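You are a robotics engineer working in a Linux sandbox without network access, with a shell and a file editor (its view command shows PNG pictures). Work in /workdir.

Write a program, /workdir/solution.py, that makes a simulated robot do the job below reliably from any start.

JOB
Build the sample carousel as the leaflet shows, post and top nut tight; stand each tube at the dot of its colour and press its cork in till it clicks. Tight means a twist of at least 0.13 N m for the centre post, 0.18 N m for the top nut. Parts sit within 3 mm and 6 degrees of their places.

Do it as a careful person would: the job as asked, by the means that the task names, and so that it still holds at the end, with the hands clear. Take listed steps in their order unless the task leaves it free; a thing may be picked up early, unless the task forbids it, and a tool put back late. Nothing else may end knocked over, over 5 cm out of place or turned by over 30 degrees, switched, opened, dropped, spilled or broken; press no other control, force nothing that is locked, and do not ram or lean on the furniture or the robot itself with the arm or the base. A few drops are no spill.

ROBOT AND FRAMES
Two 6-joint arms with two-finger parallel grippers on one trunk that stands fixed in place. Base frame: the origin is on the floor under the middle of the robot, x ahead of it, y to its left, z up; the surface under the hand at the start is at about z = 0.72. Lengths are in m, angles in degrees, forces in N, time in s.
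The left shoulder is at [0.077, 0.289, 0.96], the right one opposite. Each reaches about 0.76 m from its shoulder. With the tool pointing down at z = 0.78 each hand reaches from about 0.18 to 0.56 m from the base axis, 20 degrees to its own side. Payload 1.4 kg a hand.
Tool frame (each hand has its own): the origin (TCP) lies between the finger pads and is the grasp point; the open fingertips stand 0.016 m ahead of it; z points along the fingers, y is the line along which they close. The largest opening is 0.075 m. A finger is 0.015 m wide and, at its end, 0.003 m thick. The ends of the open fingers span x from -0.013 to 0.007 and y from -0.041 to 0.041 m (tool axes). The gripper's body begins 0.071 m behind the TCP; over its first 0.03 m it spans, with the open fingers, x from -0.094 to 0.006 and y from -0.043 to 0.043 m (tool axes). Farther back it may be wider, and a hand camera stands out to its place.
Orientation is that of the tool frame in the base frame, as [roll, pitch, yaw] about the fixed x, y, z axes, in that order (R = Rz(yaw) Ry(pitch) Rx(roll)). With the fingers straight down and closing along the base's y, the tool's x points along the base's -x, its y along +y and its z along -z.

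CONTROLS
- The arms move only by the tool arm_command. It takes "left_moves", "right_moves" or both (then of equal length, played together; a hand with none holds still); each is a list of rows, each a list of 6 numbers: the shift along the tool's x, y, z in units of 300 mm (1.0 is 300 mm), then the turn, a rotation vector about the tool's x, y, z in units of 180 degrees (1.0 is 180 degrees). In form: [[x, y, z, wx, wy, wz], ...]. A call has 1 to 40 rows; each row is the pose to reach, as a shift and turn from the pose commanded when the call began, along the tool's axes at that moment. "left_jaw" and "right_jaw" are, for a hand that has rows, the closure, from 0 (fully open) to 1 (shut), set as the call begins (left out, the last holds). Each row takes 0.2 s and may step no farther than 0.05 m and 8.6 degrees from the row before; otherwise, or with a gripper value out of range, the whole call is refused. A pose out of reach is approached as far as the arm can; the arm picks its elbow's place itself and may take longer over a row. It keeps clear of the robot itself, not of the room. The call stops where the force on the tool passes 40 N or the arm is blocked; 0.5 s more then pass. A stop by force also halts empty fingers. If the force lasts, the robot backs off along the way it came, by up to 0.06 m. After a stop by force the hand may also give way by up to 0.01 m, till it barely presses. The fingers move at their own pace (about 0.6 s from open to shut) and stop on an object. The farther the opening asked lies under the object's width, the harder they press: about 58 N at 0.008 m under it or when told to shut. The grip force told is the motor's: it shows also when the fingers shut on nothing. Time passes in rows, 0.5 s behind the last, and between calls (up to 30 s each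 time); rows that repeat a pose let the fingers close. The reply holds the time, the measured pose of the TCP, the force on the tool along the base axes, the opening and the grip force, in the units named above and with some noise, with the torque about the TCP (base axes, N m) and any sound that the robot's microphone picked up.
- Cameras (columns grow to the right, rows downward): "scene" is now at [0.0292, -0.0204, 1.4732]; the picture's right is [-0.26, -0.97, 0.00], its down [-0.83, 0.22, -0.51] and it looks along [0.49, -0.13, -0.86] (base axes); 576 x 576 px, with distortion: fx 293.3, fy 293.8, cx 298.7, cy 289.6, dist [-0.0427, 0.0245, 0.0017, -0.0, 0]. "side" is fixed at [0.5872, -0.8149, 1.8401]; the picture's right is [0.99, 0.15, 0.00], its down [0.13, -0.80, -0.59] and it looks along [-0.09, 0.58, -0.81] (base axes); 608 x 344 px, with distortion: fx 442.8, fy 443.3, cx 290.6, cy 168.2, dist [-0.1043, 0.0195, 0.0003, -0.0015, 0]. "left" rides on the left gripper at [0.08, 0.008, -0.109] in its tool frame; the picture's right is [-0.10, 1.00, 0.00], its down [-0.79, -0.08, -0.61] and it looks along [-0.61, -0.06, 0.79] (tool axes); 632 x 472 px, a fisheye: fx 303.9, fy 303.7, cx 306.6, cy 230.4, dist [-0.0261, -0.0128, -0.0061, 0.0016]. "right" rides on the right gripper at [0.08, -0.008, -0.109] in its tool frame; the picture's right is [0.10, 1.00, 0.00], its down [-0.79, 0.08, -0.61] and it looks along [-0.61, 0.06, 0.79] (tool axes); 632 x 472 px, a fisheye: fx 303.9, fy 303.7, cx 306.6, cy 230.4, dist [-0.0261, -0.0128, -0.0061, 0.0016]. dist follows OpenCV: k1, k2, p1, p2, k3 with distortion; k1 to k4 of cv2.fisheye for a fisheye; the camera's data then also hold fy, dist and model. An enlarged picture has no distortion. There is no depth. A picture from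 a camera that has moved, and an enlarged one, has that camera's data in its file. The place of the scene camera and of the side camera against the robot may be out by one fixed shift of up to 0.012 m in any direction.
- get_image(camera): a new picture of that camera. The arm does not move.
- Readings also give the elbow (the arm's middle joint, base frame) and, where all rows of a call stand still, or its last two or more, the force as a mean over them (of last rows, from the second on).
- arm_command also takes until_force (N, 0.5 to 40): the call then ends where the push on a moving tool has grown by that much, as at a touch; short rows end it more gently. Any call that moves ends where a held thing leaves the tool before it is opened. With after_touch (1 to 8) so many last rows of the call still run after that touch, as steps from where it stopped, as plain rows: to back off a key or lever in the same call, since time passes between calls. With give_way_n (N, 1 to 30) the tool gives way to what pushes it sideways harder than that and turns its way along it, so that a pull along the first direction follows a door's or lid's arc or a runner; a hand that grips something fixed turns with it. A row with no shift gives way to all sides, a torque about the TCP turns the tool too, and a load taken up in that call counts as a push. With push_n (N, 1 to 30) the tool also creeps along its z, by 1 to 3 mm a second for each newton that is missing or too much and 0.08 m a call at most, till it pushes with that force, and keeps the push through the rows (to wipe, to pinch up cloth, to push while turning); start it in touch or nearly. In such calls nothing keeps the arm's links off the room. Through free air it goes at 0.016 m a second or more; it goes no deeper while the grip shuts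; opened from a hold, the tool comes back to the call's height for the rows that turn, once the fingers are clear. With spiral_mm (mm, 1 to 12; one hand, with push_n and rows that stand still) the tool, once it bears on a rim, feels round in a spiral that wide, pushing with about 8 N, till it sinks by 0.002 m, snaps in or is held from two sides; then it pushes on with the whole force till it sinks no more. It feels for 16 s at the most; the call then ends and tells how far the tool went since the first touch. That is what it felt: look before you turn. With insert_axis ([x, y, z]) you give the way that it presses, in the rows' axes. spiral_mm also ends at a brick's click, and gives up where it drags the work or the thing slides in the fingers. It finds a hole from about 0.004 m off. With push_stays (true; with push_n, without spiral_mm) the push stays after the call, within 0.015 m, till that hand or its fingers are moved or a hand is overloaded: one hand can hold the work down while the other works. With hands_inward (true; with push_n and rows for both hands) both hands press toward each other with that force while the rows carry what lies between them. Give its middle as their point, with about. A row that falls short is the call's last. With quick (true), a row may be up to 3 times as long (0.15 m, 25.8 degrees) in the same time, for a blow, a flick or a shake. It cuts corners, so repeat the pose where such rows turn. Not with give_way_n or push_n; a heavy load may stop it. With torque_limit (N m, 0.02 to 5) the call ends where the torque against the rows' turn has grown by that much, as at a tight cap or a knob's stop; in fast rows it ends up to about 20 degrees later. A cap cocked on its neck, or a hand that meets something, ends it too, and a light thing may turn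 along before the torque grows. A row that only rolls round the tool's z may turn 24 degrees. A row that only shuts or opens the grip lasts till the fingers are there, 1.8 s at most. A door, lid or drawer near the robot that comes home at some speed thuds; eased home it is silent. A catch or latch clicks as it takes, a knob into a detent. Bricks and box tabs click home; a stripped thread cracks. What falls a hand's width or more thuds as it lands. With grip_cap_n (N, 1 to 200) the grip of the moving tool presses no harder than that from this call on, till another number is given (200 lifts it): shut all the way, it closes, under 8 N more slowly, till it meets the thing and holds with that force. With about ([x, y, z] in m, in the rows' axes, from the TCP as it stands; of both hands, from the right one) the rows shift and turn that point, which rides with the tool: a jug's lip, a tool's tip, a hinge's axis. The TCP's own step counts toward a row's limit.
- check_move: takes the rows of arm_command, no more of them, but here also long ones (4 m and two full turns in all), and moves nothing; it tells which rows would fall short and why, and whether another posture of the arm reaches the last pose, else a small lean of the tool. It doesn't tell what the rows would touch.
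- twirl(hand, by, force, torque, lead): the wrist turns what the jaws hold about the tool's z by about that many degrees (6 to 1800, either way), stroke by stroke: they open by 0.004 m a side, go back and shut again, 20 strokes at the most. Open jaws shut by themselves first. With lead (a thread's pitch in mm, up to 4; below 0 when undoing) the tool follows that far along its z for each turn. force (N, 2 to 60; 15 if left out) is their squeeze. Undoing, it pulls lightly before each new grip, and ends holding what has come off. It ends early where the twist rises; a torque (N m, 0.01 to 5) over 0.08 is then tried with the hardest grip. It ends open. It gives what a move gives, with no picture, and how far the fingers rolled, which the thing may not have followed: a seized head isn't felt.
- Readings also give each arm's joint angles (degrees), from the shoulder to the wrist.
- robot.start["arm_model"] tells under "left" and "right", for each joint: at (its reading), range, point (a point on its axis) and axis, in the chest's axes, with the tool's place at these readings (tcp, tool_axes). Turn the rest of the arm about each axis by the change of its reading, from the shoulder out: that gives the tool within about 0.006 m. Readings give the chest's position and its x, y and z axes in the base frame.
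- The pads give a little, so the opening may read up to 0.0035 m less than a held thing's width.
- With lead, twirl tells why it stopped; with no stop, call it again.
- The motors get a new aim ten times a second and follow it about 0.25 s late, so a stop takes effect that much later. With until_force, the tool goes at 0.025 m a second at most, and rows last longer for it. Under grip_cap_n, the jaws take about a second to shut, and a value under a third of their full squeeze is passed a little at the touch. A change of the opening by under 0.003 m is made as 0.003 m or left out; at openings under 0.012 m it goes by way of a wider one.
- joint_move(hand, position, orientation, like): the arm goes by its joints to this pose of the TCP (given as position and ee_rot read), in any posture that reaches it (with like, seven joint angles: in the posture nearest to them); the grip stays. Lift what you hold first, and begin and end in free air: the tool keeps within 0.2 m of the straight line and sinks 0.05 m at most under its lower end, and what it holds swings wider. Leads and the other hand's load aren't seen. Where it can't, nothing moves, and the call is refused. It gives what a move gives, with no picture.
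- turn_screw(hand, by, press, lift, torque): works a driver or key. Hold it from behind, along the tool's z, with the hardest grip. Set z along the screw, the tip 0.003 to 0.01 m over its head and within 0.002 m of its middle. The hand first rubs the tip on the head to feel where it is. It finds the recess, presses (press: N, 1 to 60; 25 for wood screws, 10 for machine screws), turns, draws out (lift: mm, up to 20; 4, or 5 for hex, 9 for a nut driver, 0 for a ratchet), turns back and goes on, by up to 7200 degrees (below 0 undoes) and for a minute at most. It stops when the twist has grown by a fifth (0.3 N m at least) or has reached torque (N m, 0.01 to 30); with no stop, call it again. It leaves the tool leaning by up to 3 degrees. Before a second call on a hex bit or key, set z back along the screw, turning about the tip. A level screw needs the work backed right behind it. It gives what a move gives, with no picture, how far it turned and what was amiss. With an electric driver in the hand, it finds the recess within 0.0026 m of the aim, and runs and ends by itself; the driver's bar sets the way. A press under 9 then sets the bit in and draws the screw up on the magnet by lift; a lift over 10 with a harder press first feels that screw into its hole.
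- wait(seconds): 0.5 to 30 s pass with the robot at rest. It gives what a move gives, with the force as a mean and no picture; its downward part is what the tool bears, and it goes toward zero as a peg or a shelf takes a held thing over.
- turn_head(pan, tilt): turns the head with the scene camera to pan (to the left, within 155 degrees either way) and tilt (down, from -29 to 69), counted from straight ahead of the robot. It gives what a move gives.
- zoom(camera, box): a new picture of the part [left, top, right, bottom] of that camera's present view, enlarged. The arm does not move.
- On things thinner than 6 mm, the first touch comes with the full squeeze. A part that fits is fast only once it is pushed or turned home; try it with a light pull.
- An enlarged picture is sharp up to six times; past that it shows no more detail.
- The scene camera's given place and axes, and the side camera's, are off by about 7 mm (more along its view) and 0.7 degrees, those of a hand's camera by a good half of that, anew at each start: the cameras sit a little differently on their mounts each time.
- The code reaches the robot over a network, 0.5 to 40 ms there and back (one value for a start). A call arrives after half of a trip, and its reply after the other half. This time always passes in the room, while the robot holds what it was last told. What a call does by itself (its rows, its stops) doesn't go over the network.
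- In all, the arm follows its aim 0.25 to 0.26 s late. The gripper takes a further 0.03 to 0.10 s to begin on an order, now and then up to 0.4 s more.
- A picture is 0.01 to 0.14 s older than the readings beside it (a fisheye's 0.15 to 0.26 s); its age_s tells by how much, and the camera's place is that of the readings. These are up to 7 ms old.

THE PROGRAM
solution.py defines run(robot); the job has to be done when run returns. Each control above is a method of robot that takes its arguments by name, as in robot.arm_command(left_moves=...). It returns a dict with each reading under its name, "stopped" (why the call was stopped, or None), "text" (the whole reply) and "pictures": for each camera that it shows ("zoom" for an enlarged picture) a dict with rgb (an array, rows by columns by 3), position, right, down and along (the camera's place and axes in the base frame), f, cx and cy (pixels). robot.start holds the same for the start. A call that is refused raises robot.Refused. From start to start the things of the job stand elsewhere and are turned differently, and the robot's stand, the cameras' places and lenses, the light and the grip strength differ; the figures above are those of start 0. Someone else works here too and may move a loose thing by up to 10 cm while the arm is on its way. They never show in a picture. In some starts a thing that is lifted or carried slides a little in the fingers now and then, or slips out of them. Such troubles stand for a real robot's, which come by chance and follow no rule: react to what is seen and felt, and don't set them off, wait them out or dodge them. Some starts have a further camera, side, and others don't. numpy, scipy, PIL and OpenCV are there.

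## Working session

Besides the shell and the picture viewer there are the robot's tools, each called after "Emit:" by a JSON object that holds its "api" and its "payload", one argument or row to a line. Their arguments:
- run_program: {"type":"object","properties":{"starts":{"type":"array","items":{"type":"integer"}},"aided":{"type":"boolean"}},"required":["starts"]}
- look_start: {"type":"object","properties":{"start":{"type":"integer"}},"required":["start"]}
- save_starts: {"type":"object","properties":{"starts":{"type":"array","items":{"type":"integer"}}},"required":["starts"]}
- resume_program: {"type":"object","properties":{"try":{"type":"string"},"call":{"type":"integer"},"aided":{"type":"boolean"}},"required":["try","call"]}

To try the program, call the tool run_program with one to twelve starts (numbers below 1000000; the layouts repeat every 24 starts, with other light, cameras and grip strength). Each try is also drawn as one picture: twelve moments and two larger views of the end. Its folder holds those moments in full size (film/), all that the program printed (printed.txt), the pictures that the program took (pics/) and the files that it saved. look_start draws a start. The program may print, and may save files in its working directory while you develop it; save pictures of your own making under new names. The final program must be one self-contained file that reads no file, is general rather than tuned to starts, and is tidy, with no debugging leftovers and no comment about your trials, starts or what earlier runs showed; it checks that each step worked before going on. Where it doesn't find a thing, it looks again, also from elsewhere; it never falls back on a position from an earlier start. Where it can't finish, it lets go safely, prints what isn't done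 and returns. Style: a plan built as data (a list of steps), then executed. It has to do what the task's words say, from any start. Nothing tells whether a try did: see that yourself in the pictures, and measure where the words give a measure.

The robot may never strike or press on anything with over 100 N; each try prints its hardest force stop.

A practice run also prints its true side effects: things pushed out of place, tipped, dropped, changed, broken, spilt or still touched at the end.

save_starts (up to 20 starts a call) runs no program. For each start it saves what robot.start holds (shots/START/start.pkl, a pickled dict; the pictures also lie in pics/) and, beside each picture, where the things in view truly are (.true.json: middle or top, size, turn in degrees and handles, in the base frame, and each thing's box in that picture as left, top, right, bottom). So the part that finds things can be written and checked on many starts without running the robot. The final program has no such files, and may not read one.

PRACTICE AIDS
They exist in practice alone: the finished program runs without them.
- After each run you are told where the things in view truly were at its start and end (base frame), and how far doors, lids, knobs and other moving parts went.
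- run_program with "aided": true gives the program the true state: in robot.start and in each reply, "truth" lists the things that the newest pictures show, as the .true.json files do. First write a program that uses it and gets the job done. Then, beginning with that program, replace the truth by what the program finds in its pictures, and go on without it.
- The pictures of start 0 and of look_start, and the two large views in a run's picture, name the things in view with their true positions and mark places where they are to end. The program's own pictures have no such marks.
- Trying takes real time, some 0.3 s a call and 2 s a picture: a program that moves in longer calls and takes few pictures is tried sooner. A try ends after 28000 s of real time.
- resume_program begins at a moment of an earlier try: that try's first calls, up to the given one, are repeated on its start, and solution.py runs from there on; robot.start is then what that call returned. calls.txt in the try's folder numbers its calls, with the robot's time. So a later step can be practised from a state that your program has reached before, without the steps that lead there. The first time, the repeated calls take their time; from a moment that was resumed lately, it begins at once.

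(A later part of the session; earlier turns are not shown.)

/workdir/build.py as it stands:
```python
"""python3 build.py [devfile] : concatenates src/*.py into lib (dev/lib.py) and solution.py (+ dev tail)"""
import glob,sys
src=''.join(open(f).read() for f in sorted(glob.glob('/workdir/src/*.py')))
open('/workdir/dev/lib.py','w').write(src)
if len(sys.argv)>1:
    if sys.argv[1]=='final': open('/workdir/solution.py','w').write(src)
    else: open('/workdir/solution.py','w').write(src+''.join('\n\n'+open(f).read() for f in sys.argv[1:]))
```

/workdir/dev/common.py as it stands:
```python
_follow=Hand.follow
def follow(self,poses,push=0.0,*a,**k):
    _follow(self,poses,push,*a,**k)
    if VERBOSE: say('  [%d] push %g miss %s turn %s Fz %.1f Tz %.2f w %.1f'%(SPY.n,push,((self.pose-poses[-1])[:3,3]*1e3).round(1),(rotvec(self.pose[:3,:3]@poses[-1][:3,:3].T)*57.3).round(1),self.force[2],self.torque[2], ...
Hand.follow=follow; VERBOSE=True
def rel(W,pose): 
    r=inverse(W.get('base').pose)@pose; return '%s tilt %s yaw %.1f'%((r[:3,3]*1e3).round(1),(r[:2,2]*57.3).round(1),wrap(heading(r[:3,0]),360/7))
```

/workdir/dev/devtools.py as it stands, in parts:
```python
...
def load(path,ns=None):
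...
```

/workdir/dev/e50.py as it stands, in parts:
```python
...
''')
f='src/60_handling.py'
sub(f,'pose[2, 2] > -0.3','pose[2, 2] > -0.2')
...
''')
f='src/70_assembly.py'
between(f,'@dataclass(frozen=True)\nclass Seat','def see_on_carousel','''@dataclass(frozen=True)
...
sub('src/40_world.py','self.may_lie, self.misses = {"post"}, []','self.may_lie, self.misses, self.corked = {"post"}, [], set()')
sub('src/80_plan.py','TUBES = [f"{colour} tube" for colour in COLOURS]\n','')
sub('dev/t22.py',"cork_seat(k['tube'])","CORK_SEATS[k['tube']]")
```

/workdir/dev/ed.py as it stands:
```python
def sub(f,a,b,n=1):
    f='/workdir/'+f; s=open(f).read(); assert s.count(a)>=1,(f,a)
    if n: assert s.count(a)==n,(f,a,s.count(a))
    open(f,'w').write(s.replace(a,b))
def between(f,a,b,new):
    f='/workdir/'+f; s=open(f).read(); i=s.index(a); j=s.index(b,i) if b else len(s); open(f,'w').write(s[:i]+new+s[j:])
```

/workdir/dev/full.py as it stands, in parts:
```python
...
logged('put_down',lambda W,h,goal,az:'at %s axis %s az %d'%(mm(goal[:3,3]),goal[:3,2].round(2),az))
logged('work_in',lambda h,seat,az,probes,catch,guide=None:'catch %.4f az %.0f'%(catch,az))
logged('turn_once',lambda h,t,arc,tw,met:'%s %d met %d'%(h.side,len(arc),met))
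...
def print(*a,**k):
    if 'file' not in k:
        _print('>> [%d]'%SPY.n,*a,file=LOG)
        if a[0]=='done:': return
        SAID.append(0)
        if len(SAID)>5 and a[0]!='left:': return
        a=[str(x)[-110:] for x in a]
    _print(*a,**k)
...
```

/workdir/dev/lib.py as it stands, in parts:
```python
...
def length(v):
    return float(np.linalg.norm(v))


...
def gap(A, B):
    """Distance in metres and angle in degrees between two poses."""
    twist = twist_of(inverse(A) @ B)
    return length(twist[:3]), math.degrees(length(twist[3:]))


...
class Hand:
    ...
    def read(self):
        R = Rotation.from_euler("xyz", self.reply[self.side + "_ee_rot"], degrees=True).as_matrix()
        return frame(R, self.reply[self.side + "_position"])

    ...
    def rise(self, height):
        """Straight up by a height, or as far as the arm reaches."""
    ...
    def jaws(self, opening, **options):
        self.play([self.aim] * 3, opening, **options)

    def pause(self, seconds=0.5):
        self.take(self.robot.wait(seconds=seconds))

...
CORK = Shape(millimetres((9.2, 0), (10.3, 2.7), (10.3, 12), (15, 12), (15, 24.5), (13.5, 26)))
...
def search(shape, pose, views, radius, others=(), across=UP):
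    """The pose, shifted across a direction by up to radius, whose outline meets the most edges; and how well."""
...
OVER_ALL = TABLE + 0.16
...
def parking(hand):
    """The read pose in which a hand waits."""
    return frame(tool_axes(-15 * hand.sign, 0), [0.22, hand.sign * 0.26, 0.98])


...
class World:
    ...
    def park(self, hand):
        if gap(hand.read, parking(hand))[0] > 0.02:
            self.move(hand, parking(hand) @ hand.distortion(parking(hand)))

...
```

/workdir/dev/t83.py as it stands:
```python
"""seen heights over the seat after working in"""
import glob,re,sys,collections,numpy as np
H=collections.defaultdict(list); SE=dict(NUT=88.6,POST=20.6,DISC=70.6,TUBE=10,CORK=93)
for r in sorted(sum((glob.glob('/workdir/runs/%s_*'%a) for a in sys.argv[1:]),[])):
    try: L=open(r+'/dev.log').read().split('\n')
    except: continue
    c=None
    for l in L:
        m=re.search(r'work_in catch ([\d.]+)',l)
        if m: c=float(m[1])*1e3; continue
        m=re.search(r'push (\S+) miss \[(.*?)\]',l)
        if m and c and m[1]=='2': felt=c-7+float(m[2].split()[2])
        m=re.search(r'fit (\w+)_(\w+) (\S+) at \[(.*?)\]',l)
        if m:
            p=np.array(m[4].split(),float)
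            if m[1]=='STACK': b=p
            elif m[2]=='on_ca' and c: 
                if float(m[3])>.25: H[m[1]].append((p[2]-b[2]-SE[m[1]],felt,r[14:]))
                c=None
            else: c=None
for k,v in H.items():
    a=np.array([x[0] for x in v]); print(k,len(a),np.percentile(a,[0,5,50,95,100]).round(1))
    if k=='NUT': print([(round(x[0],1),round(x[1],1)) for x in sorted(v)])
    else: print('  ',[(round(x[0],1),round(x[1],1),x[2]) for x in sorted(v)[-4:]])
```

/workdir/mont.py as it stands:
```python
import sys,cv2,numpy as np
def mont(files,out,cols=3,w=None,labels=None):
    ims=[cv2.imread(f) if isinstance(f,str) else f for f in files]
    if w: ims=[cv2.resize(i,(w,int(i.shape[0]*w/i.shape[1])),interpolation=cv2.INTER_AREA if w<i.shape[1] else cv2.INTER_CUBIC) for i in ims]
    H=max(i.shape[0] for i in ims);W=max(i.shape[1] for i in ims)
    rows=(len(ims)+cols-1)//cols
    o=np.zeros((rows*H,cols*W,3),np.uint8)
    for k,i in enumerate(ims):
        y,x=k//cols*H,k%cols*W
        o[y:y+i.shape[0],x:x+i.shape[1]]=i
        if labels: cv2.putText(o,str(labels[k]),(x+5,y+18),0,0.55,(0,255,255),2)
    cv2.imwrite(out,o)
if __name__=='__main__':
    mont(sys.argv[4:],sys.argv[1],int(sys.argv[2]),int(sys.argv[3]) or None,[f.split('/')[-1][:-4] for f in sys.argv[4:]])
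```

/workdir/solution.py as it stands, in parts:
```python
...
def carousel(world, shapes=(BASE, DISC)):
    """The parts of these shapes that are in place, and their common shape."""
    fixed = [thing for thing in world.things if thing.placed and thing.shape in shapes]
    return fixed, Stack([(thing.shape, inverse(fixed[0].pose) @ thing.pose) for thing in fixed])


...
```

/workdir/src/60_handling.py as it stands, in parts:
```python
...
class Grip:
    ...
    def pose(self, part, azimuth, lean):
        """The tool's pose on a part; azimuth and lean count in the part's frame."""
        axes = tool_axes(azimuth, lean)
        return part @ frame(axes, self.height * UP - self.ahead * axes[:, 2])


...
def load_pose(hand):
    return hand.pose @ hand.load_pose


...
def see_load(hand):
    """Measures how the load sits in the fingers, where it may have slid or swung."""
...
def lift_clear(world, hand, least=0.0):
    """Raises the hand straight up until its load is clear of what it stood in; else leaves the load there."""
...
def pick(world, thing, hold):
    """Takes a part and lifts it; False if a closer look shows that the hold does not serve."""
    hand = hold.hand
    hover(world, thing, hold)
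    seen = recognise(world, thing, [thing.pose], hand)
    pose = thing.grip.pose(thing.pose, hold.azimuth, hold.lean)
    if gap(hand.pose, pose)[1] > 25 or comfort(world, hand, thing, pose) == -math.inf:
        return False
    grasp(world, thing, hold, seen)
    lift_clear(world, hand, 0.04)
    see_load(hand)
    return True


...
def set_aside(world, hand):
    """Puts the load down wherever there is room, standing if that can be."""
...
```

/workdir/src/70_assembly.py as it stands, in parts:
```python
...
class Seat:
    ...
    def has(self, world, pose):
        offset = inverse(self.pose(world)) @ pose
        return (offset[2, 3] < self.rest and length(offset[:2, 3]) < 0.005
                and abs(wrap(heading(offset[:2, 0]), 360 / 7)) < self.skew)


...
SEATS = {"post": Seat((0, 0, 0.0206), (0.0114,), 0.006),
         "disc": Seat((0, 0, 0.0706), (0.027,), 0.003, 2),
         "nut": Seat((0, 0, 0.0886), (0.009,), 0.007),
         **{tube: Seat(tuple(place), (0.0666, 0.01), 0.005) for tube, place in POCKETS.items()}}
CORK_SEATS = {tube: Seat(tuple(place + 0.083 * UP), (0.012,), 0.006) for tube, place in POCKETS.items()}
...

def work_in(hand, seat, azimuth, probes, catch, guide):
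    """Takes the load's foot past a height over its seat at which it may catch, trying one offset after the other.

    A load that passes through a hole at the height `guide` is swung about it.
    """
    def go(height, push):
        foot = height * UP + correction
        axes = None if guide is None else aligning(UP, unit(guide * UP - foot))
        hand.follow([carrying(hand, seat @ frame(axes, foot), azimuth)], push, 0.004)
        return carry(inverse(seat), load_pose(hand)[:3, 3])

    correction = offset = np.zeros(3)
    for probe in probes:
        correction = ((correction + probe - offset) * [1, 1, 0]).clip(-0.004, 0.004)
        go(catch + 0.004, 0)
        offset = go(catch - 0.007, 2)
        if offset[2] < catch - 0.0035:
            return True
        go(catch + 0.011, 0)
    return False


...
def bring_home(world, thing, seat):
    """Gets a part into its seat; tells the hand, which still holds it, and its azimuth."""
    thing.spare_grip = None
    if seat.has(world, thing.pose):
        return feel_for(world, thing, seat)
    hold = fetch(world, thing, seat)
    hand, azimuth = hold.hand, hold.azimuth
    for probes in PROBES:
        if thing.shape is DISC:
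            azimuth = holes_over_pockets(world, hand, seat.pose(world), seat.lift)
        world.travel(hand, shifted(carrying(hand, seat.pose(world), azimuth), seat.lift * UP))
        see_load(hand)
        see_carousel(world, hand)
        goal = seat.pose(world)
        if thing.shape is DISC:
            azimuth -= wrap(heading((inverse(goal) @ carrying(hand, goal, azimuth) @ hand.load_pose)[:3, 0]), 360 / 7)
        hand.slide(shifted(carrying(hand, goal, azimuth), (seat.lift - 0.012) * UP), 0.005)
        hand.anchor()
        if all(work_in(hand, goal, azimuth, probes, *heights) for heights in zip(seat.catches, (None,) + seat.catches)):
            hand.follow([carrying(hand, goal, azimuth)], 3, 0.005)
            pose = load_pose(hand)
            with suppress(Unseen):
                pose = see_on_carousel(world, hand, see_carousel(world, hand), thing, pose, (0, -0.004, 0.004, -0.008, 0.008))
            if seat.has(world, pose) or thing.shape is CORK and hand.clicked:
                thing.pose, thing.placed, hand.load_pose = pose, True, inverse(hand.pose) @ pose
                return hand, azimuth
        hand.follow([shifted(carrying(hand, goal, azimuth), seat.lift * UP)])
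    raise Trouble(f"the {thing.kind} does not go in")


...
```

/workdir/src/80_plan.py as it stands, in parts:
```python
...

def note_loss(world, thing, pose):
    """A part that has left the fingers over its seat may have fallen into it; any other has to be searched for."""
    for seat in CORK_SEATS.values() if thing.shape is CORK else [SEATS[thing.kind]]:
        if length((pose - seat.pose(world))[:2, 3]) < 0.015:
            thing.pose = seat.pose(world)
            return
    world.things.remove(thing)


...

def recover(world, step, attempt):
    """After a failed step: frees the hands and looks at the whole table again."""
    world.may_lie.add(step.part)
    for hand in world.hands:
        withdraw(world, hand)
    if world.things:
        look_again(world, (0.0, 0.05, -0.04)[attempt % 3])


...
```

```bash
cd /workdir && for s in 111 112 113 114 117 118 120; do echo "--- $s"; grep -B7 "trouble with" runs/033_start$s/dev.log | grep -v "== trouble" | cut -c1-170; done
```

```text
--- 111
>> [262] done: slide the disc onto the post
== set t on the post: call 262, t 413, real 897, cpu 51
 [262] pick nut at [ 496 -208  720] axis [-0.01  0.    1.  ]: right lean 24 az 375 mark 18
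  [264] moved right to [ 494 -208  789] off 9.5 mm 0.8 deg F [-0. -0.  0.] w 41.3 cpu 0.1
  [265] fit NUT_recog 0.05 at [ 485.6 -196.1  719.9] moved [-10.5  11.4  -0.1  -0.   -0.    0. ]
  [266] fit NUT_recog 0.05 at [ 529.7 -224.6  720.9] moved [ 33.6 -17.1   0.7  -0.    0.   -0. ]
>> [266] trouble with 'set the top nut on the post': the nut is not seen where it should be
--- 112
  [92] moved right to [362 -84 806] off 1.9 mm 0.4 deg F [-1. -0.  0.] w 33.3 cpu 0.0
  [93] fit POST_recog 0.81 at [327.5 -70.3 729.7] moved [ 1.2 -0.5 -0.1  0.1  0.  -0. ]
  [93] fit POST_right 0.63 at [374.  -88.9 729.5] moved [ 0.2 -0.1  1.9 -0.1 -0.   0. ]
  [94] push 0 miss [2.7 2.2 0.9] turn [ 0.  -0.2  0. ] Fz 1.5 Tz -0.01 w 33.3
  [95] push 0 miss [-0.4 -0.6 -0. ] turn [-0.1 -0.1  0. ] Fz -0.4 Tz 0.04 w 33.3
  [96] closed w 0.0 g 46
>> [96] trouble with 'stand the post on the base's stud': the fingers missed the post
--- 113
  [94] push 0 miss [ 0.  -0.2  1.4] turn [-0.1 -0.  -0. ] Fz 0.2 Tz 0.04 w 33.3
  [95] closed w 21.1 g 36
  [96] push 0 miss [-5.1 -1.1 -6. ] turn [-0.3  0.9 -0. ] Fz -2.5 Tz 0.00 w 21.1
  [98] fit POST_load 0.69 at [ 395.1 -228.   763.8] moved [ 0.6 -0.7  1.8 -0.   0.1 -0. ]
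 [98] put_down at [ 382 -297  731] axis [-0.5   0.87  0.  ] az 180
  [99 arm_command] !! {'stopped': 'stopped in row 31 (right hand): the held thing left the tool; the commanded pose is now the measured one', 'heard': 'thud', 'stopped in
>> [99] trouble with 'stand the post on the base's stud': the right hand: stopped in row 31 (right hand): the held thing left the tool; the commanded pose is now the meas
--- 114
>> [200] done: tighten the post
== slidento the post: call 200, t 345, real 819, cpu 55
 [200] pick disc at [ 264 -330  721] axis [-0. -0.  1.]: right lean 8 az 270 mark 16
  [202] moved right to [ 263 -329  778] off 2.7 mm 0.3 deg F [1. 1. 0.] w 33.0 cpu 0.5
  [203] fit DISC_recog 0.05 at [ 258.9 -331.   720. ] moved [-4.8  3.2 -0.7  0.  -0.   0.8]
  [204] fit DISC_recog 0.08 at [ 253.4 -320.3  717.9] moved [-0.8 14.4 -2.8  0.  -0.  -0.6]
>> [204] trouble with 'slide the disc onto the post': the disc is not seen where it should be
--- 117
  [113] moved right to [ 456 -168  835] off 4.2 mm 0.7 deg F [-2. -0.  0.] w 33.4 cpu 0.0
  [114] fit POST_recog 0.62 at [ 461.9 -168.5  718.8] moved [ 2.2 -1.9 -1.2 -0.1 -0.1  0. ]
  [115] push 0 miss [1.1 0.2 0.8] turn [0.1 0.  0.3] Fz 0.3 Tz 0.01 w 33.4
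  [116] push 0 miss [ 1.2 -0.4  0.5] turn [-0.1  0.1 -0.2] Fz -0.6 Tz 0.01 w 33.4
  [117] closed w 21.1 g 33
  [118 arm_command] !! {'stopped': 'stopped in row 4 (right hand): the held thing left the tool; the commanded pose is now the measured one', 'stopped in row 4 (right han
>> [120] trouble with 'stand the post on the base's stud': the post has slipped out of the fingers
--- 118
  [739] push 0 miss [ 0.8  1.4 -0.8] turn [-0.1 -0.2  0.2] Fz 0.7 Tz 0.00 w 35.6
  [740] push 0 miss [-0.5 -0.  -0.3] turn [0.2 0.3 0. ] Fz -0.1 Tz 0.01 w 35.6
  [741] closed w 24.0 g 45
  [742] push 0 miss [-1.8  1.5 -6.4] turn [0.5 0.8 0.1] Fz -0.9 Tz 0.03 w 23.2
  [744] fit TUBE_load 0.40 at [536.7  58.7 754.9] moved [ 6.2 -3.7 -9.  -3.7 -6.6 -0.1]
  [744] fit TUBE_load 0.67 at [534.4  59.6 754.4] moved [-2.4  0.9 -0.2  1.2  3.1  0.1]
>> [744] trouble with 'stand the blue tube at its dot': no free way for the left hand
--- 120
  [795] push 0 miss [-0.3  0.9 -2.9] turn [-0.1  0.2 -0. ] Fz -2.1 Tz 0.07 w 41.1
  [796] push 0 miss [-1.1  0.5 -1.6] turn [0.2 0.1 0. ] Fz -1.1 Tz 0.00 w 41.1
  [797] closed w 28.7 g 37
  [798] push 0 miss [-1.6  0.9 -3.3] turn [0.  0.2 0.1] Fz -1.1 Tz 0.04 w 28.7
  [800] fit CORK_load 0.21 at [580.4 107.3 752.9] moved [ 0.2  0.3  0.1  0.5 -0.  -0. ]
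  [800] fit CORK_load 0.21 at [580.3 107.3 752.9] moved [-0.1  0.   0.   0.   0.  -0. ]
>> [800] trouble with 'press a cork into the blue tube': the cork is not seen where it should be
```

```bash
cd /workdir/dev && sed -i 's/fit (\\w+)_(\\w+)/fit ([A-Z]+)_(\\w+)/' t83.py && python3 t83.py 028 029 030 032 033; cd ..; ls runs/033_start120/ov | grep -E "^(079|080)"; ls runs/033_start118/ov | grep -E "^(073|074)"; python3 mont.py /tmp/o.png 2 600 runs/033_start120/ov/079*_CORK_recog.jpg runs/033_start120/ov/0800_CORK_load.jpg runs/033_start118/ov/073*_TUBE_recog.jpg runs/033_start118/ov/0744_TUBE_load.jpg
```

```text
POST 53 [2.2 2.3 2.5 2.9 3. ]
   [(np.float64(2.9), 3.8, '032_start101'), (np.float64(3.0), 2.2, '028_start83'), (np.float64(3.0), 2.3, '030_start107'), (np.float64(3.0), 3.4, '032_start1008')]
DISC 51 [-1.  -0.8 -0.6 -0.3 -0.2]
   [(np.float64(-0.4), 14.9, '032_start1008'), (np.float64(-0.3), 14.3, '033_start115'), (np.float64(-0.2), 18.8, '030_start105'), (np.float64(-0.2), 15.6, '030_start104')]
NUT 51 [4.7 4.7 5.2 5.5 5.6]
[(np.float64(4.7), 5.0), (np.float64(4.7), 4.3), (np.float64(4.7), 4.5), (np.float64(4.7), 4.5), (np.float64(4.8), 5.2), (np.float64(4.9), 4.3), (np.float64(4.9), 5.0), (np.float64(4.9), 5.1), (np.float64(4.9), 5.2), (np.float64(4.9), 5.3), (np.float64(5.0), 4.6), (np.float64(5.0), 4.6), (np.float64(5.0), 4.6), (np.float64(5.0), 4.7), (np.float64(5.0), 4.7), (np.float64(5.1), 4.8), (np.float64(5.1), 4.9), (np.float64(5.1), 5.3), (np.float64(5.1), 4.4), (np.float64(5.1), 4.6), (np.float64(5.1), 5.2), (np.float64(5.2), 4.0), (np.float64(5.2), 4.4), (np.float64(5.2), 4.8), (np.float64(5.2), 4.8), (np.float64(5.2), 4.9), (np.float64(5.2), 4.9), (np.float64(5.2), 5.0), (np.float64(5.2), 5.2), (np.float64(5.2), 4.1), (np.float64(5.2), 4.3), (np.float64(5.2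), 5.1), (np.float64(5.3), 4.3), (np.float64(5.3), 4.9), (np.float64(5.3), 4.9), (np.float64(5.3), 5.0), (np.float64(5.3), 5.2), (np.float64(5.4), 3.9), (np.float64(5.4), 3.9), (np.float64(5.4), 4.3), (np.float64(5.4), 4.7), (np.float64(5.4), 4.8), (np.float64(5.4), 5.2), (np.float64(5.4), 5.4), (np.float64(5.4), 5.4), (np.float64(5.5), 5.0), (np.float64(5.5), 4.4), (np.float64(5.5), 5.3), (np.float64(5.5), 5.4), (np.float64(5.6), 4.9), (np.float64(5.6), 5.5)]
TUBE 253 [-10.1  -0.9  -0.2   1.2   6.8]
   [(np.float64(5.0), 6.3, '032_start1015'), (np.float64(5.8), 5.0, '029_start84'), (np.float64(6.4), 5.3, '029_start94'), (np.float64(6.8), 5.5, '030_start97')]
CORK 232 [-9.9  0.6  1.1  9.6 12.9]
   [(np.float64(12.5), 6.4, '029_start92'), (np.float64(12.5), 6.5, '029_start92'), (np.float64(12.6), 7.4, '029_start92'), (np.float64(12.9), 8.2, '029_start92')]
0791_CORK_recog.jpg
0800_CORK_load.jpg
0805_CORK_load.jpg
0733_STACK_match.jpg
0733_TUBE_on_ca.jpg
0736_TUBE_recog.jpg
0744_TUBE_load.jpg
0749_TUBE_load.jpg
```

View /tmp/o.png

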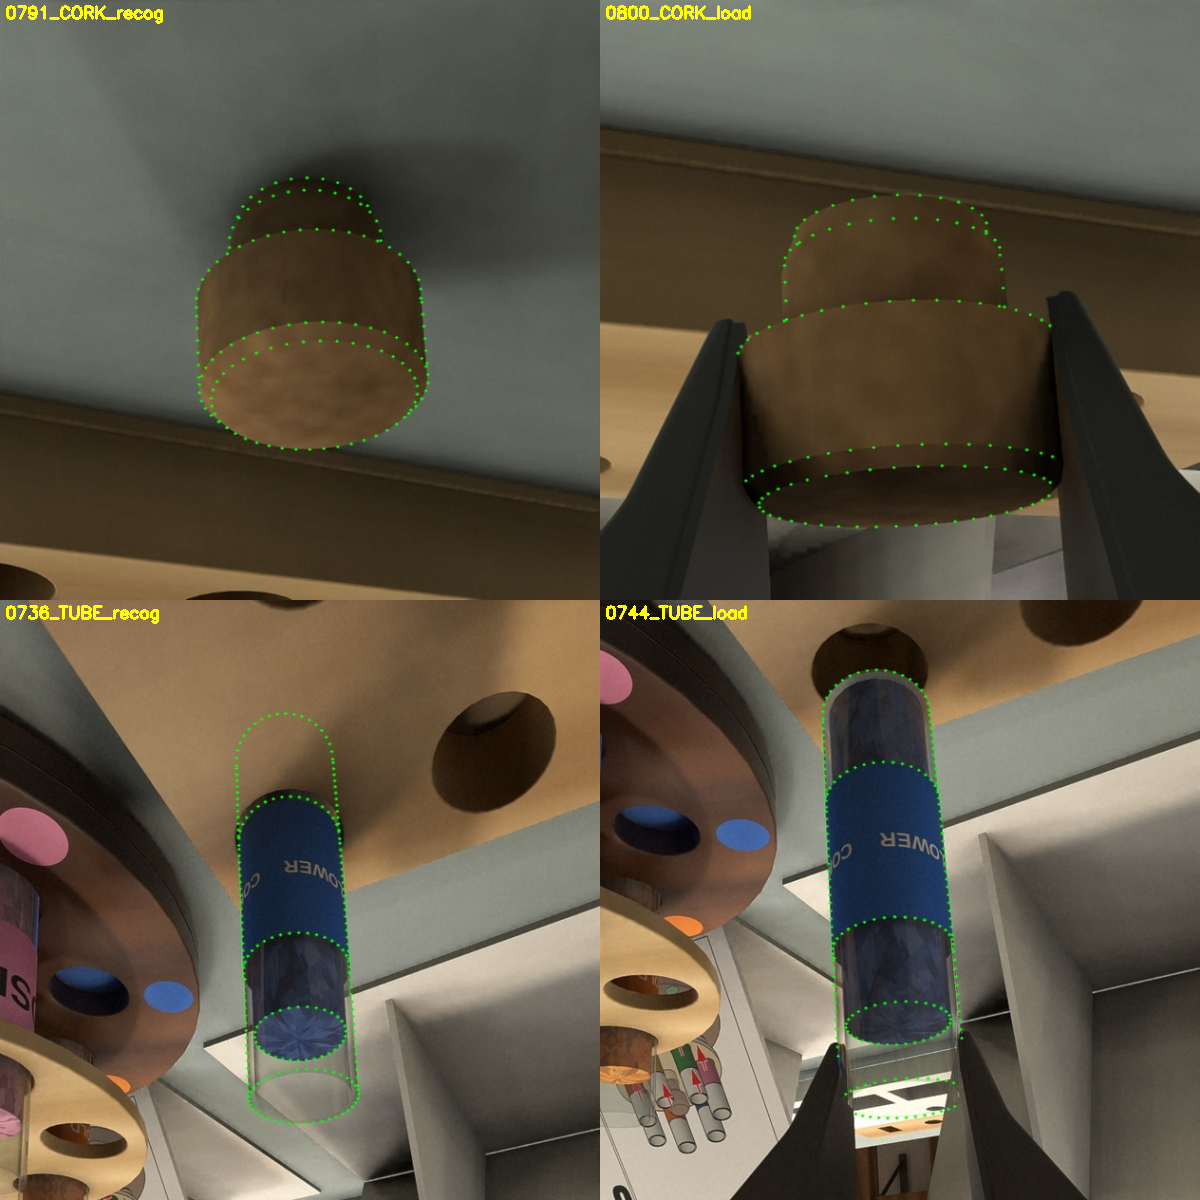

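```bash
cd /workdir/dev && cat > t84.py <<'EOF'
"""probes needed per insertion"""
import glob,re,sys,collections,numpy as np
H=collections.defaultdict(list)
for r in sorted(sum((glob.glob('/workdir/runs/%s_*'%a) for a in sys.argv[1:]),[])):
    try: L=open(r+'/dev.log').read().split('\n')
    except: continue
    c=None; n=collections.Counter(); rounds=0
    for l in L:
        m=re.search(r'work_in catch ([\d.]+)',l)
        if m:
            c=float(m[1])*1e3; rounds+=c!=10; continue
        m=re.search(r'push (\S+) miss \[(.*?)\]',l)
        if m and c and m[1]=='2': n[c]+=1
        if 'fit' in l: c=None
        if l.startswith('==') or 'let_go' in l:
            for k in n: H[k].append((n[k],rounds,r[14:]))
            n=collections.Counter(); rounds=0; c=None
for c,v in sorted(H.items()):
    print('catch %.1f'%c,sorted(collections.Counter(x[0] for x in v).items()),'worst',sorted(v)[-3:])
EOF
python3 t84.py 033
```

```text
catch 9.0 [(1, 10), (2, 1), (19, 1)] worst [(1, 1, '033_start121'), (2, 1, '033_start113'), (19, 5, '033_start115')]
catch 10.0 [(1, 74), (2, 2), (6, 1)] worst [(2, 1, '033_start119'), (2, 1, '033_start119'), (6, 2, '033_start119')]
catch 11.4 [(1, 11), (3, 1)] worst [(1, 1, '033_start119'), (1, 1, '033_start121'), (3, 1, '033_start120')]
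catch 12.0 [(1, 52), (2, 6), (3, 2), (4, 8), (5, 3), (6, 2), (7, 2), (9, 1), (11, 1)] worst [(7, 2, '033_start120'), (9, 3, '033_start120'), (11, 3, '033_start118')]
catch 27.0 [(1, 9), (2, 2), (3, 1)] worst [(2, 1, '033_start117'), (2, 1, '033_start119'), (3, 1, '033_start111')]
catch 66.6 [(1, 64), (2, 8), (3, 3), (4, 1), (6, 1)] worst [(3, 1, '033_start119'), (4, 2, '033_start119'), (6, 2, '033_start112')]
```

```bash
cd /workdir && python3 - <<'EOF'
import sys; sys.path.insert(0,'/workdir/dev')
from ed import *
sub('src/70_assembly.py','def work_in(hand, seat, azimuth, probes, catch, guide):','def work_in(hand, seat, azimuth, probes, rest, catch, guide):')
sub('src/70_assembly.py','if offset[2] < catch - 0.0035:','if offset[2] < max(catch - 0.0045, rest):')
sub('src/70_assembly.py',"""        if all(work_in(hand, goal, azimuth, probes, *heights) for heights in zip(seat.catches, (None,) + seat.catches)):
""","""        if all(work_in(hand, goal, azimuth, probes, seat.rest, catch, guide)
               for catch, guide in zip(seat.catches, (None,) + seat.catches)):
""")
sub('dev/full.py',"lambda h,seat,az,probes,catch,guide=None:","lambda h,seat,az,probes,rest,catch,guide=None:")
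sub('src/60_handling.py',"""    lift_clear(world, hand, 0.04)
    see_load(hand)
""","""    lift_clear(world, hand, 0.04)
    see_load(hand)
    lift_clear(world, hand)
""")
between('src/80_plan.py','def note_loss(','def recover(','''def seat_under(world, hand):
    """The seat for the hand's load that this is in or over, or None."""
    seats = CORK_SEATS.values() if hand.load.shape is CORK else [SEATS[hand.load.kind]]
    return next((seat for seat in seats if length((load_pose(hand) - seat.pose(world))[:2, 3]) < 0.015), None)


def give_up_load(world, hand):
    """A load that is in its seat stays there, any other goes onto the table.

    One that has left the fingers over its seat may have fallen into it; any other has to be searched for.
    """
    thing, seat = hand.load, seat_under(world, hand)
    if hand.holds and not (seat and seat.has(world, load_pose(hand))):
        set_aside(world, hand)
    elif seat:
        thing.pose = seat.pose(world)
    else:
        world.things.remove(thing)


def withdraw(world, hand):
    """Parks a hand, empty and open."""
    if hand.load is None and gap(hand.read, parking(hand))[0] < 0.02:
        return
    with suppress(Stopped):
        hand.pause()
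    if hand.load and not hand.load.placed:
        give_up_load(world, hand)
    hand.load = None
    hand.jaws(max(hand.opening + 0.008, 0.036))
    hand.rise(max(0.0, OVER_ALL - hand.pose[2, 3]))
    world.park(hand)


''')
EOF
python3 build.py; ls runs/033_start118/film
```

```text
00_0s.png
01_55s.png
02_91s.png
03_178s.png
04_252s.png
05_407s.png
06_567s.png
07_818s.png
08_960s.png
09_1181s.png
10_1384s.png
11_1664s.png
```

View /workdir/runs/033_start118/film.png

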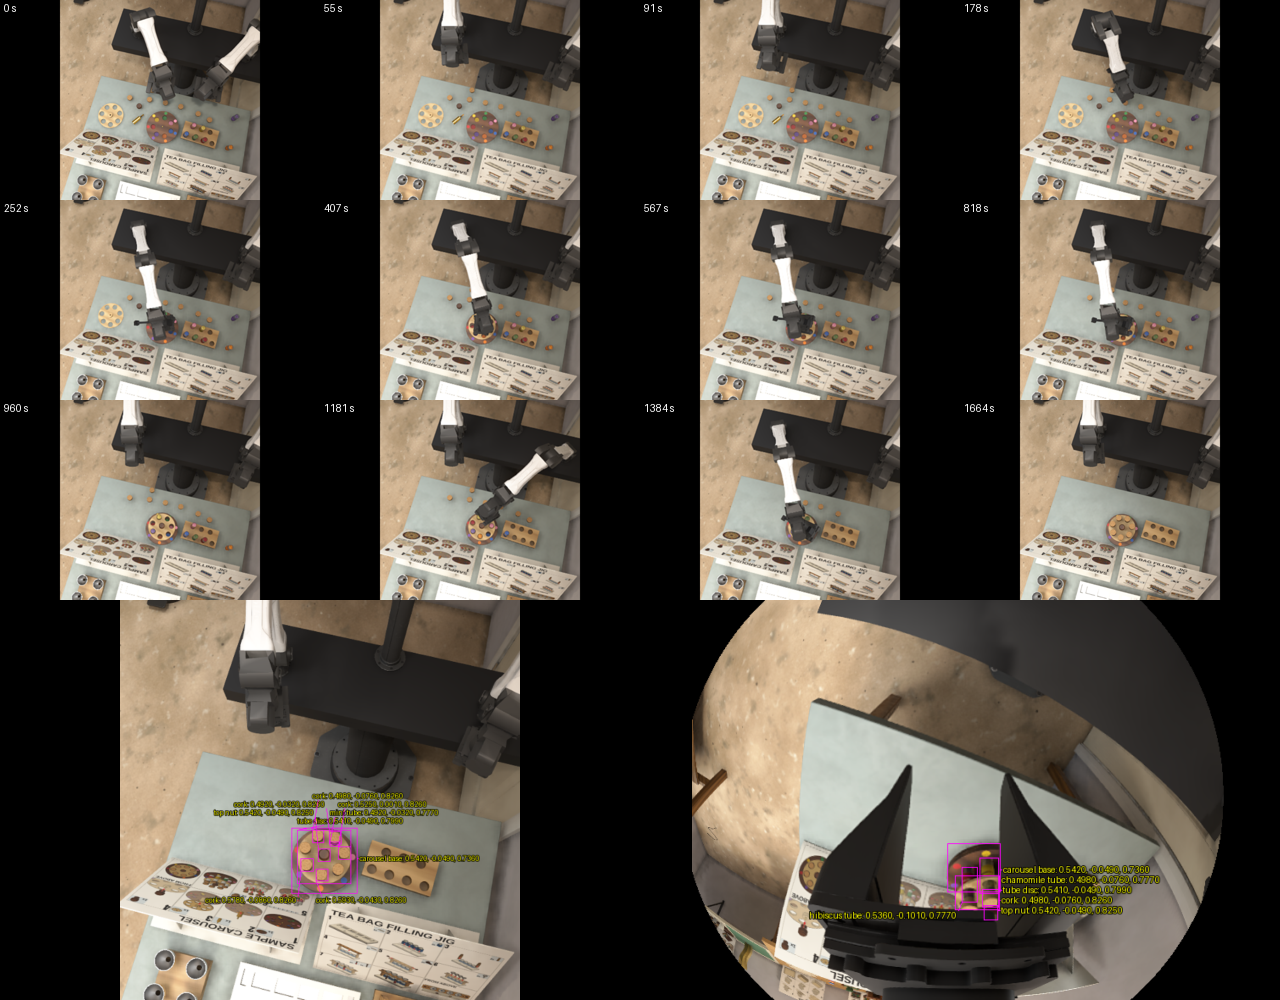

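```bash
cd /workdir && python3 build.py dev/harness.py dev/common.py dev/full.py && python3 -c "import ast;ast.parse(open('solution.py').read())" && rm -rf src_bak13 && cp -r src src_bak13
```

```text
(no output)
```

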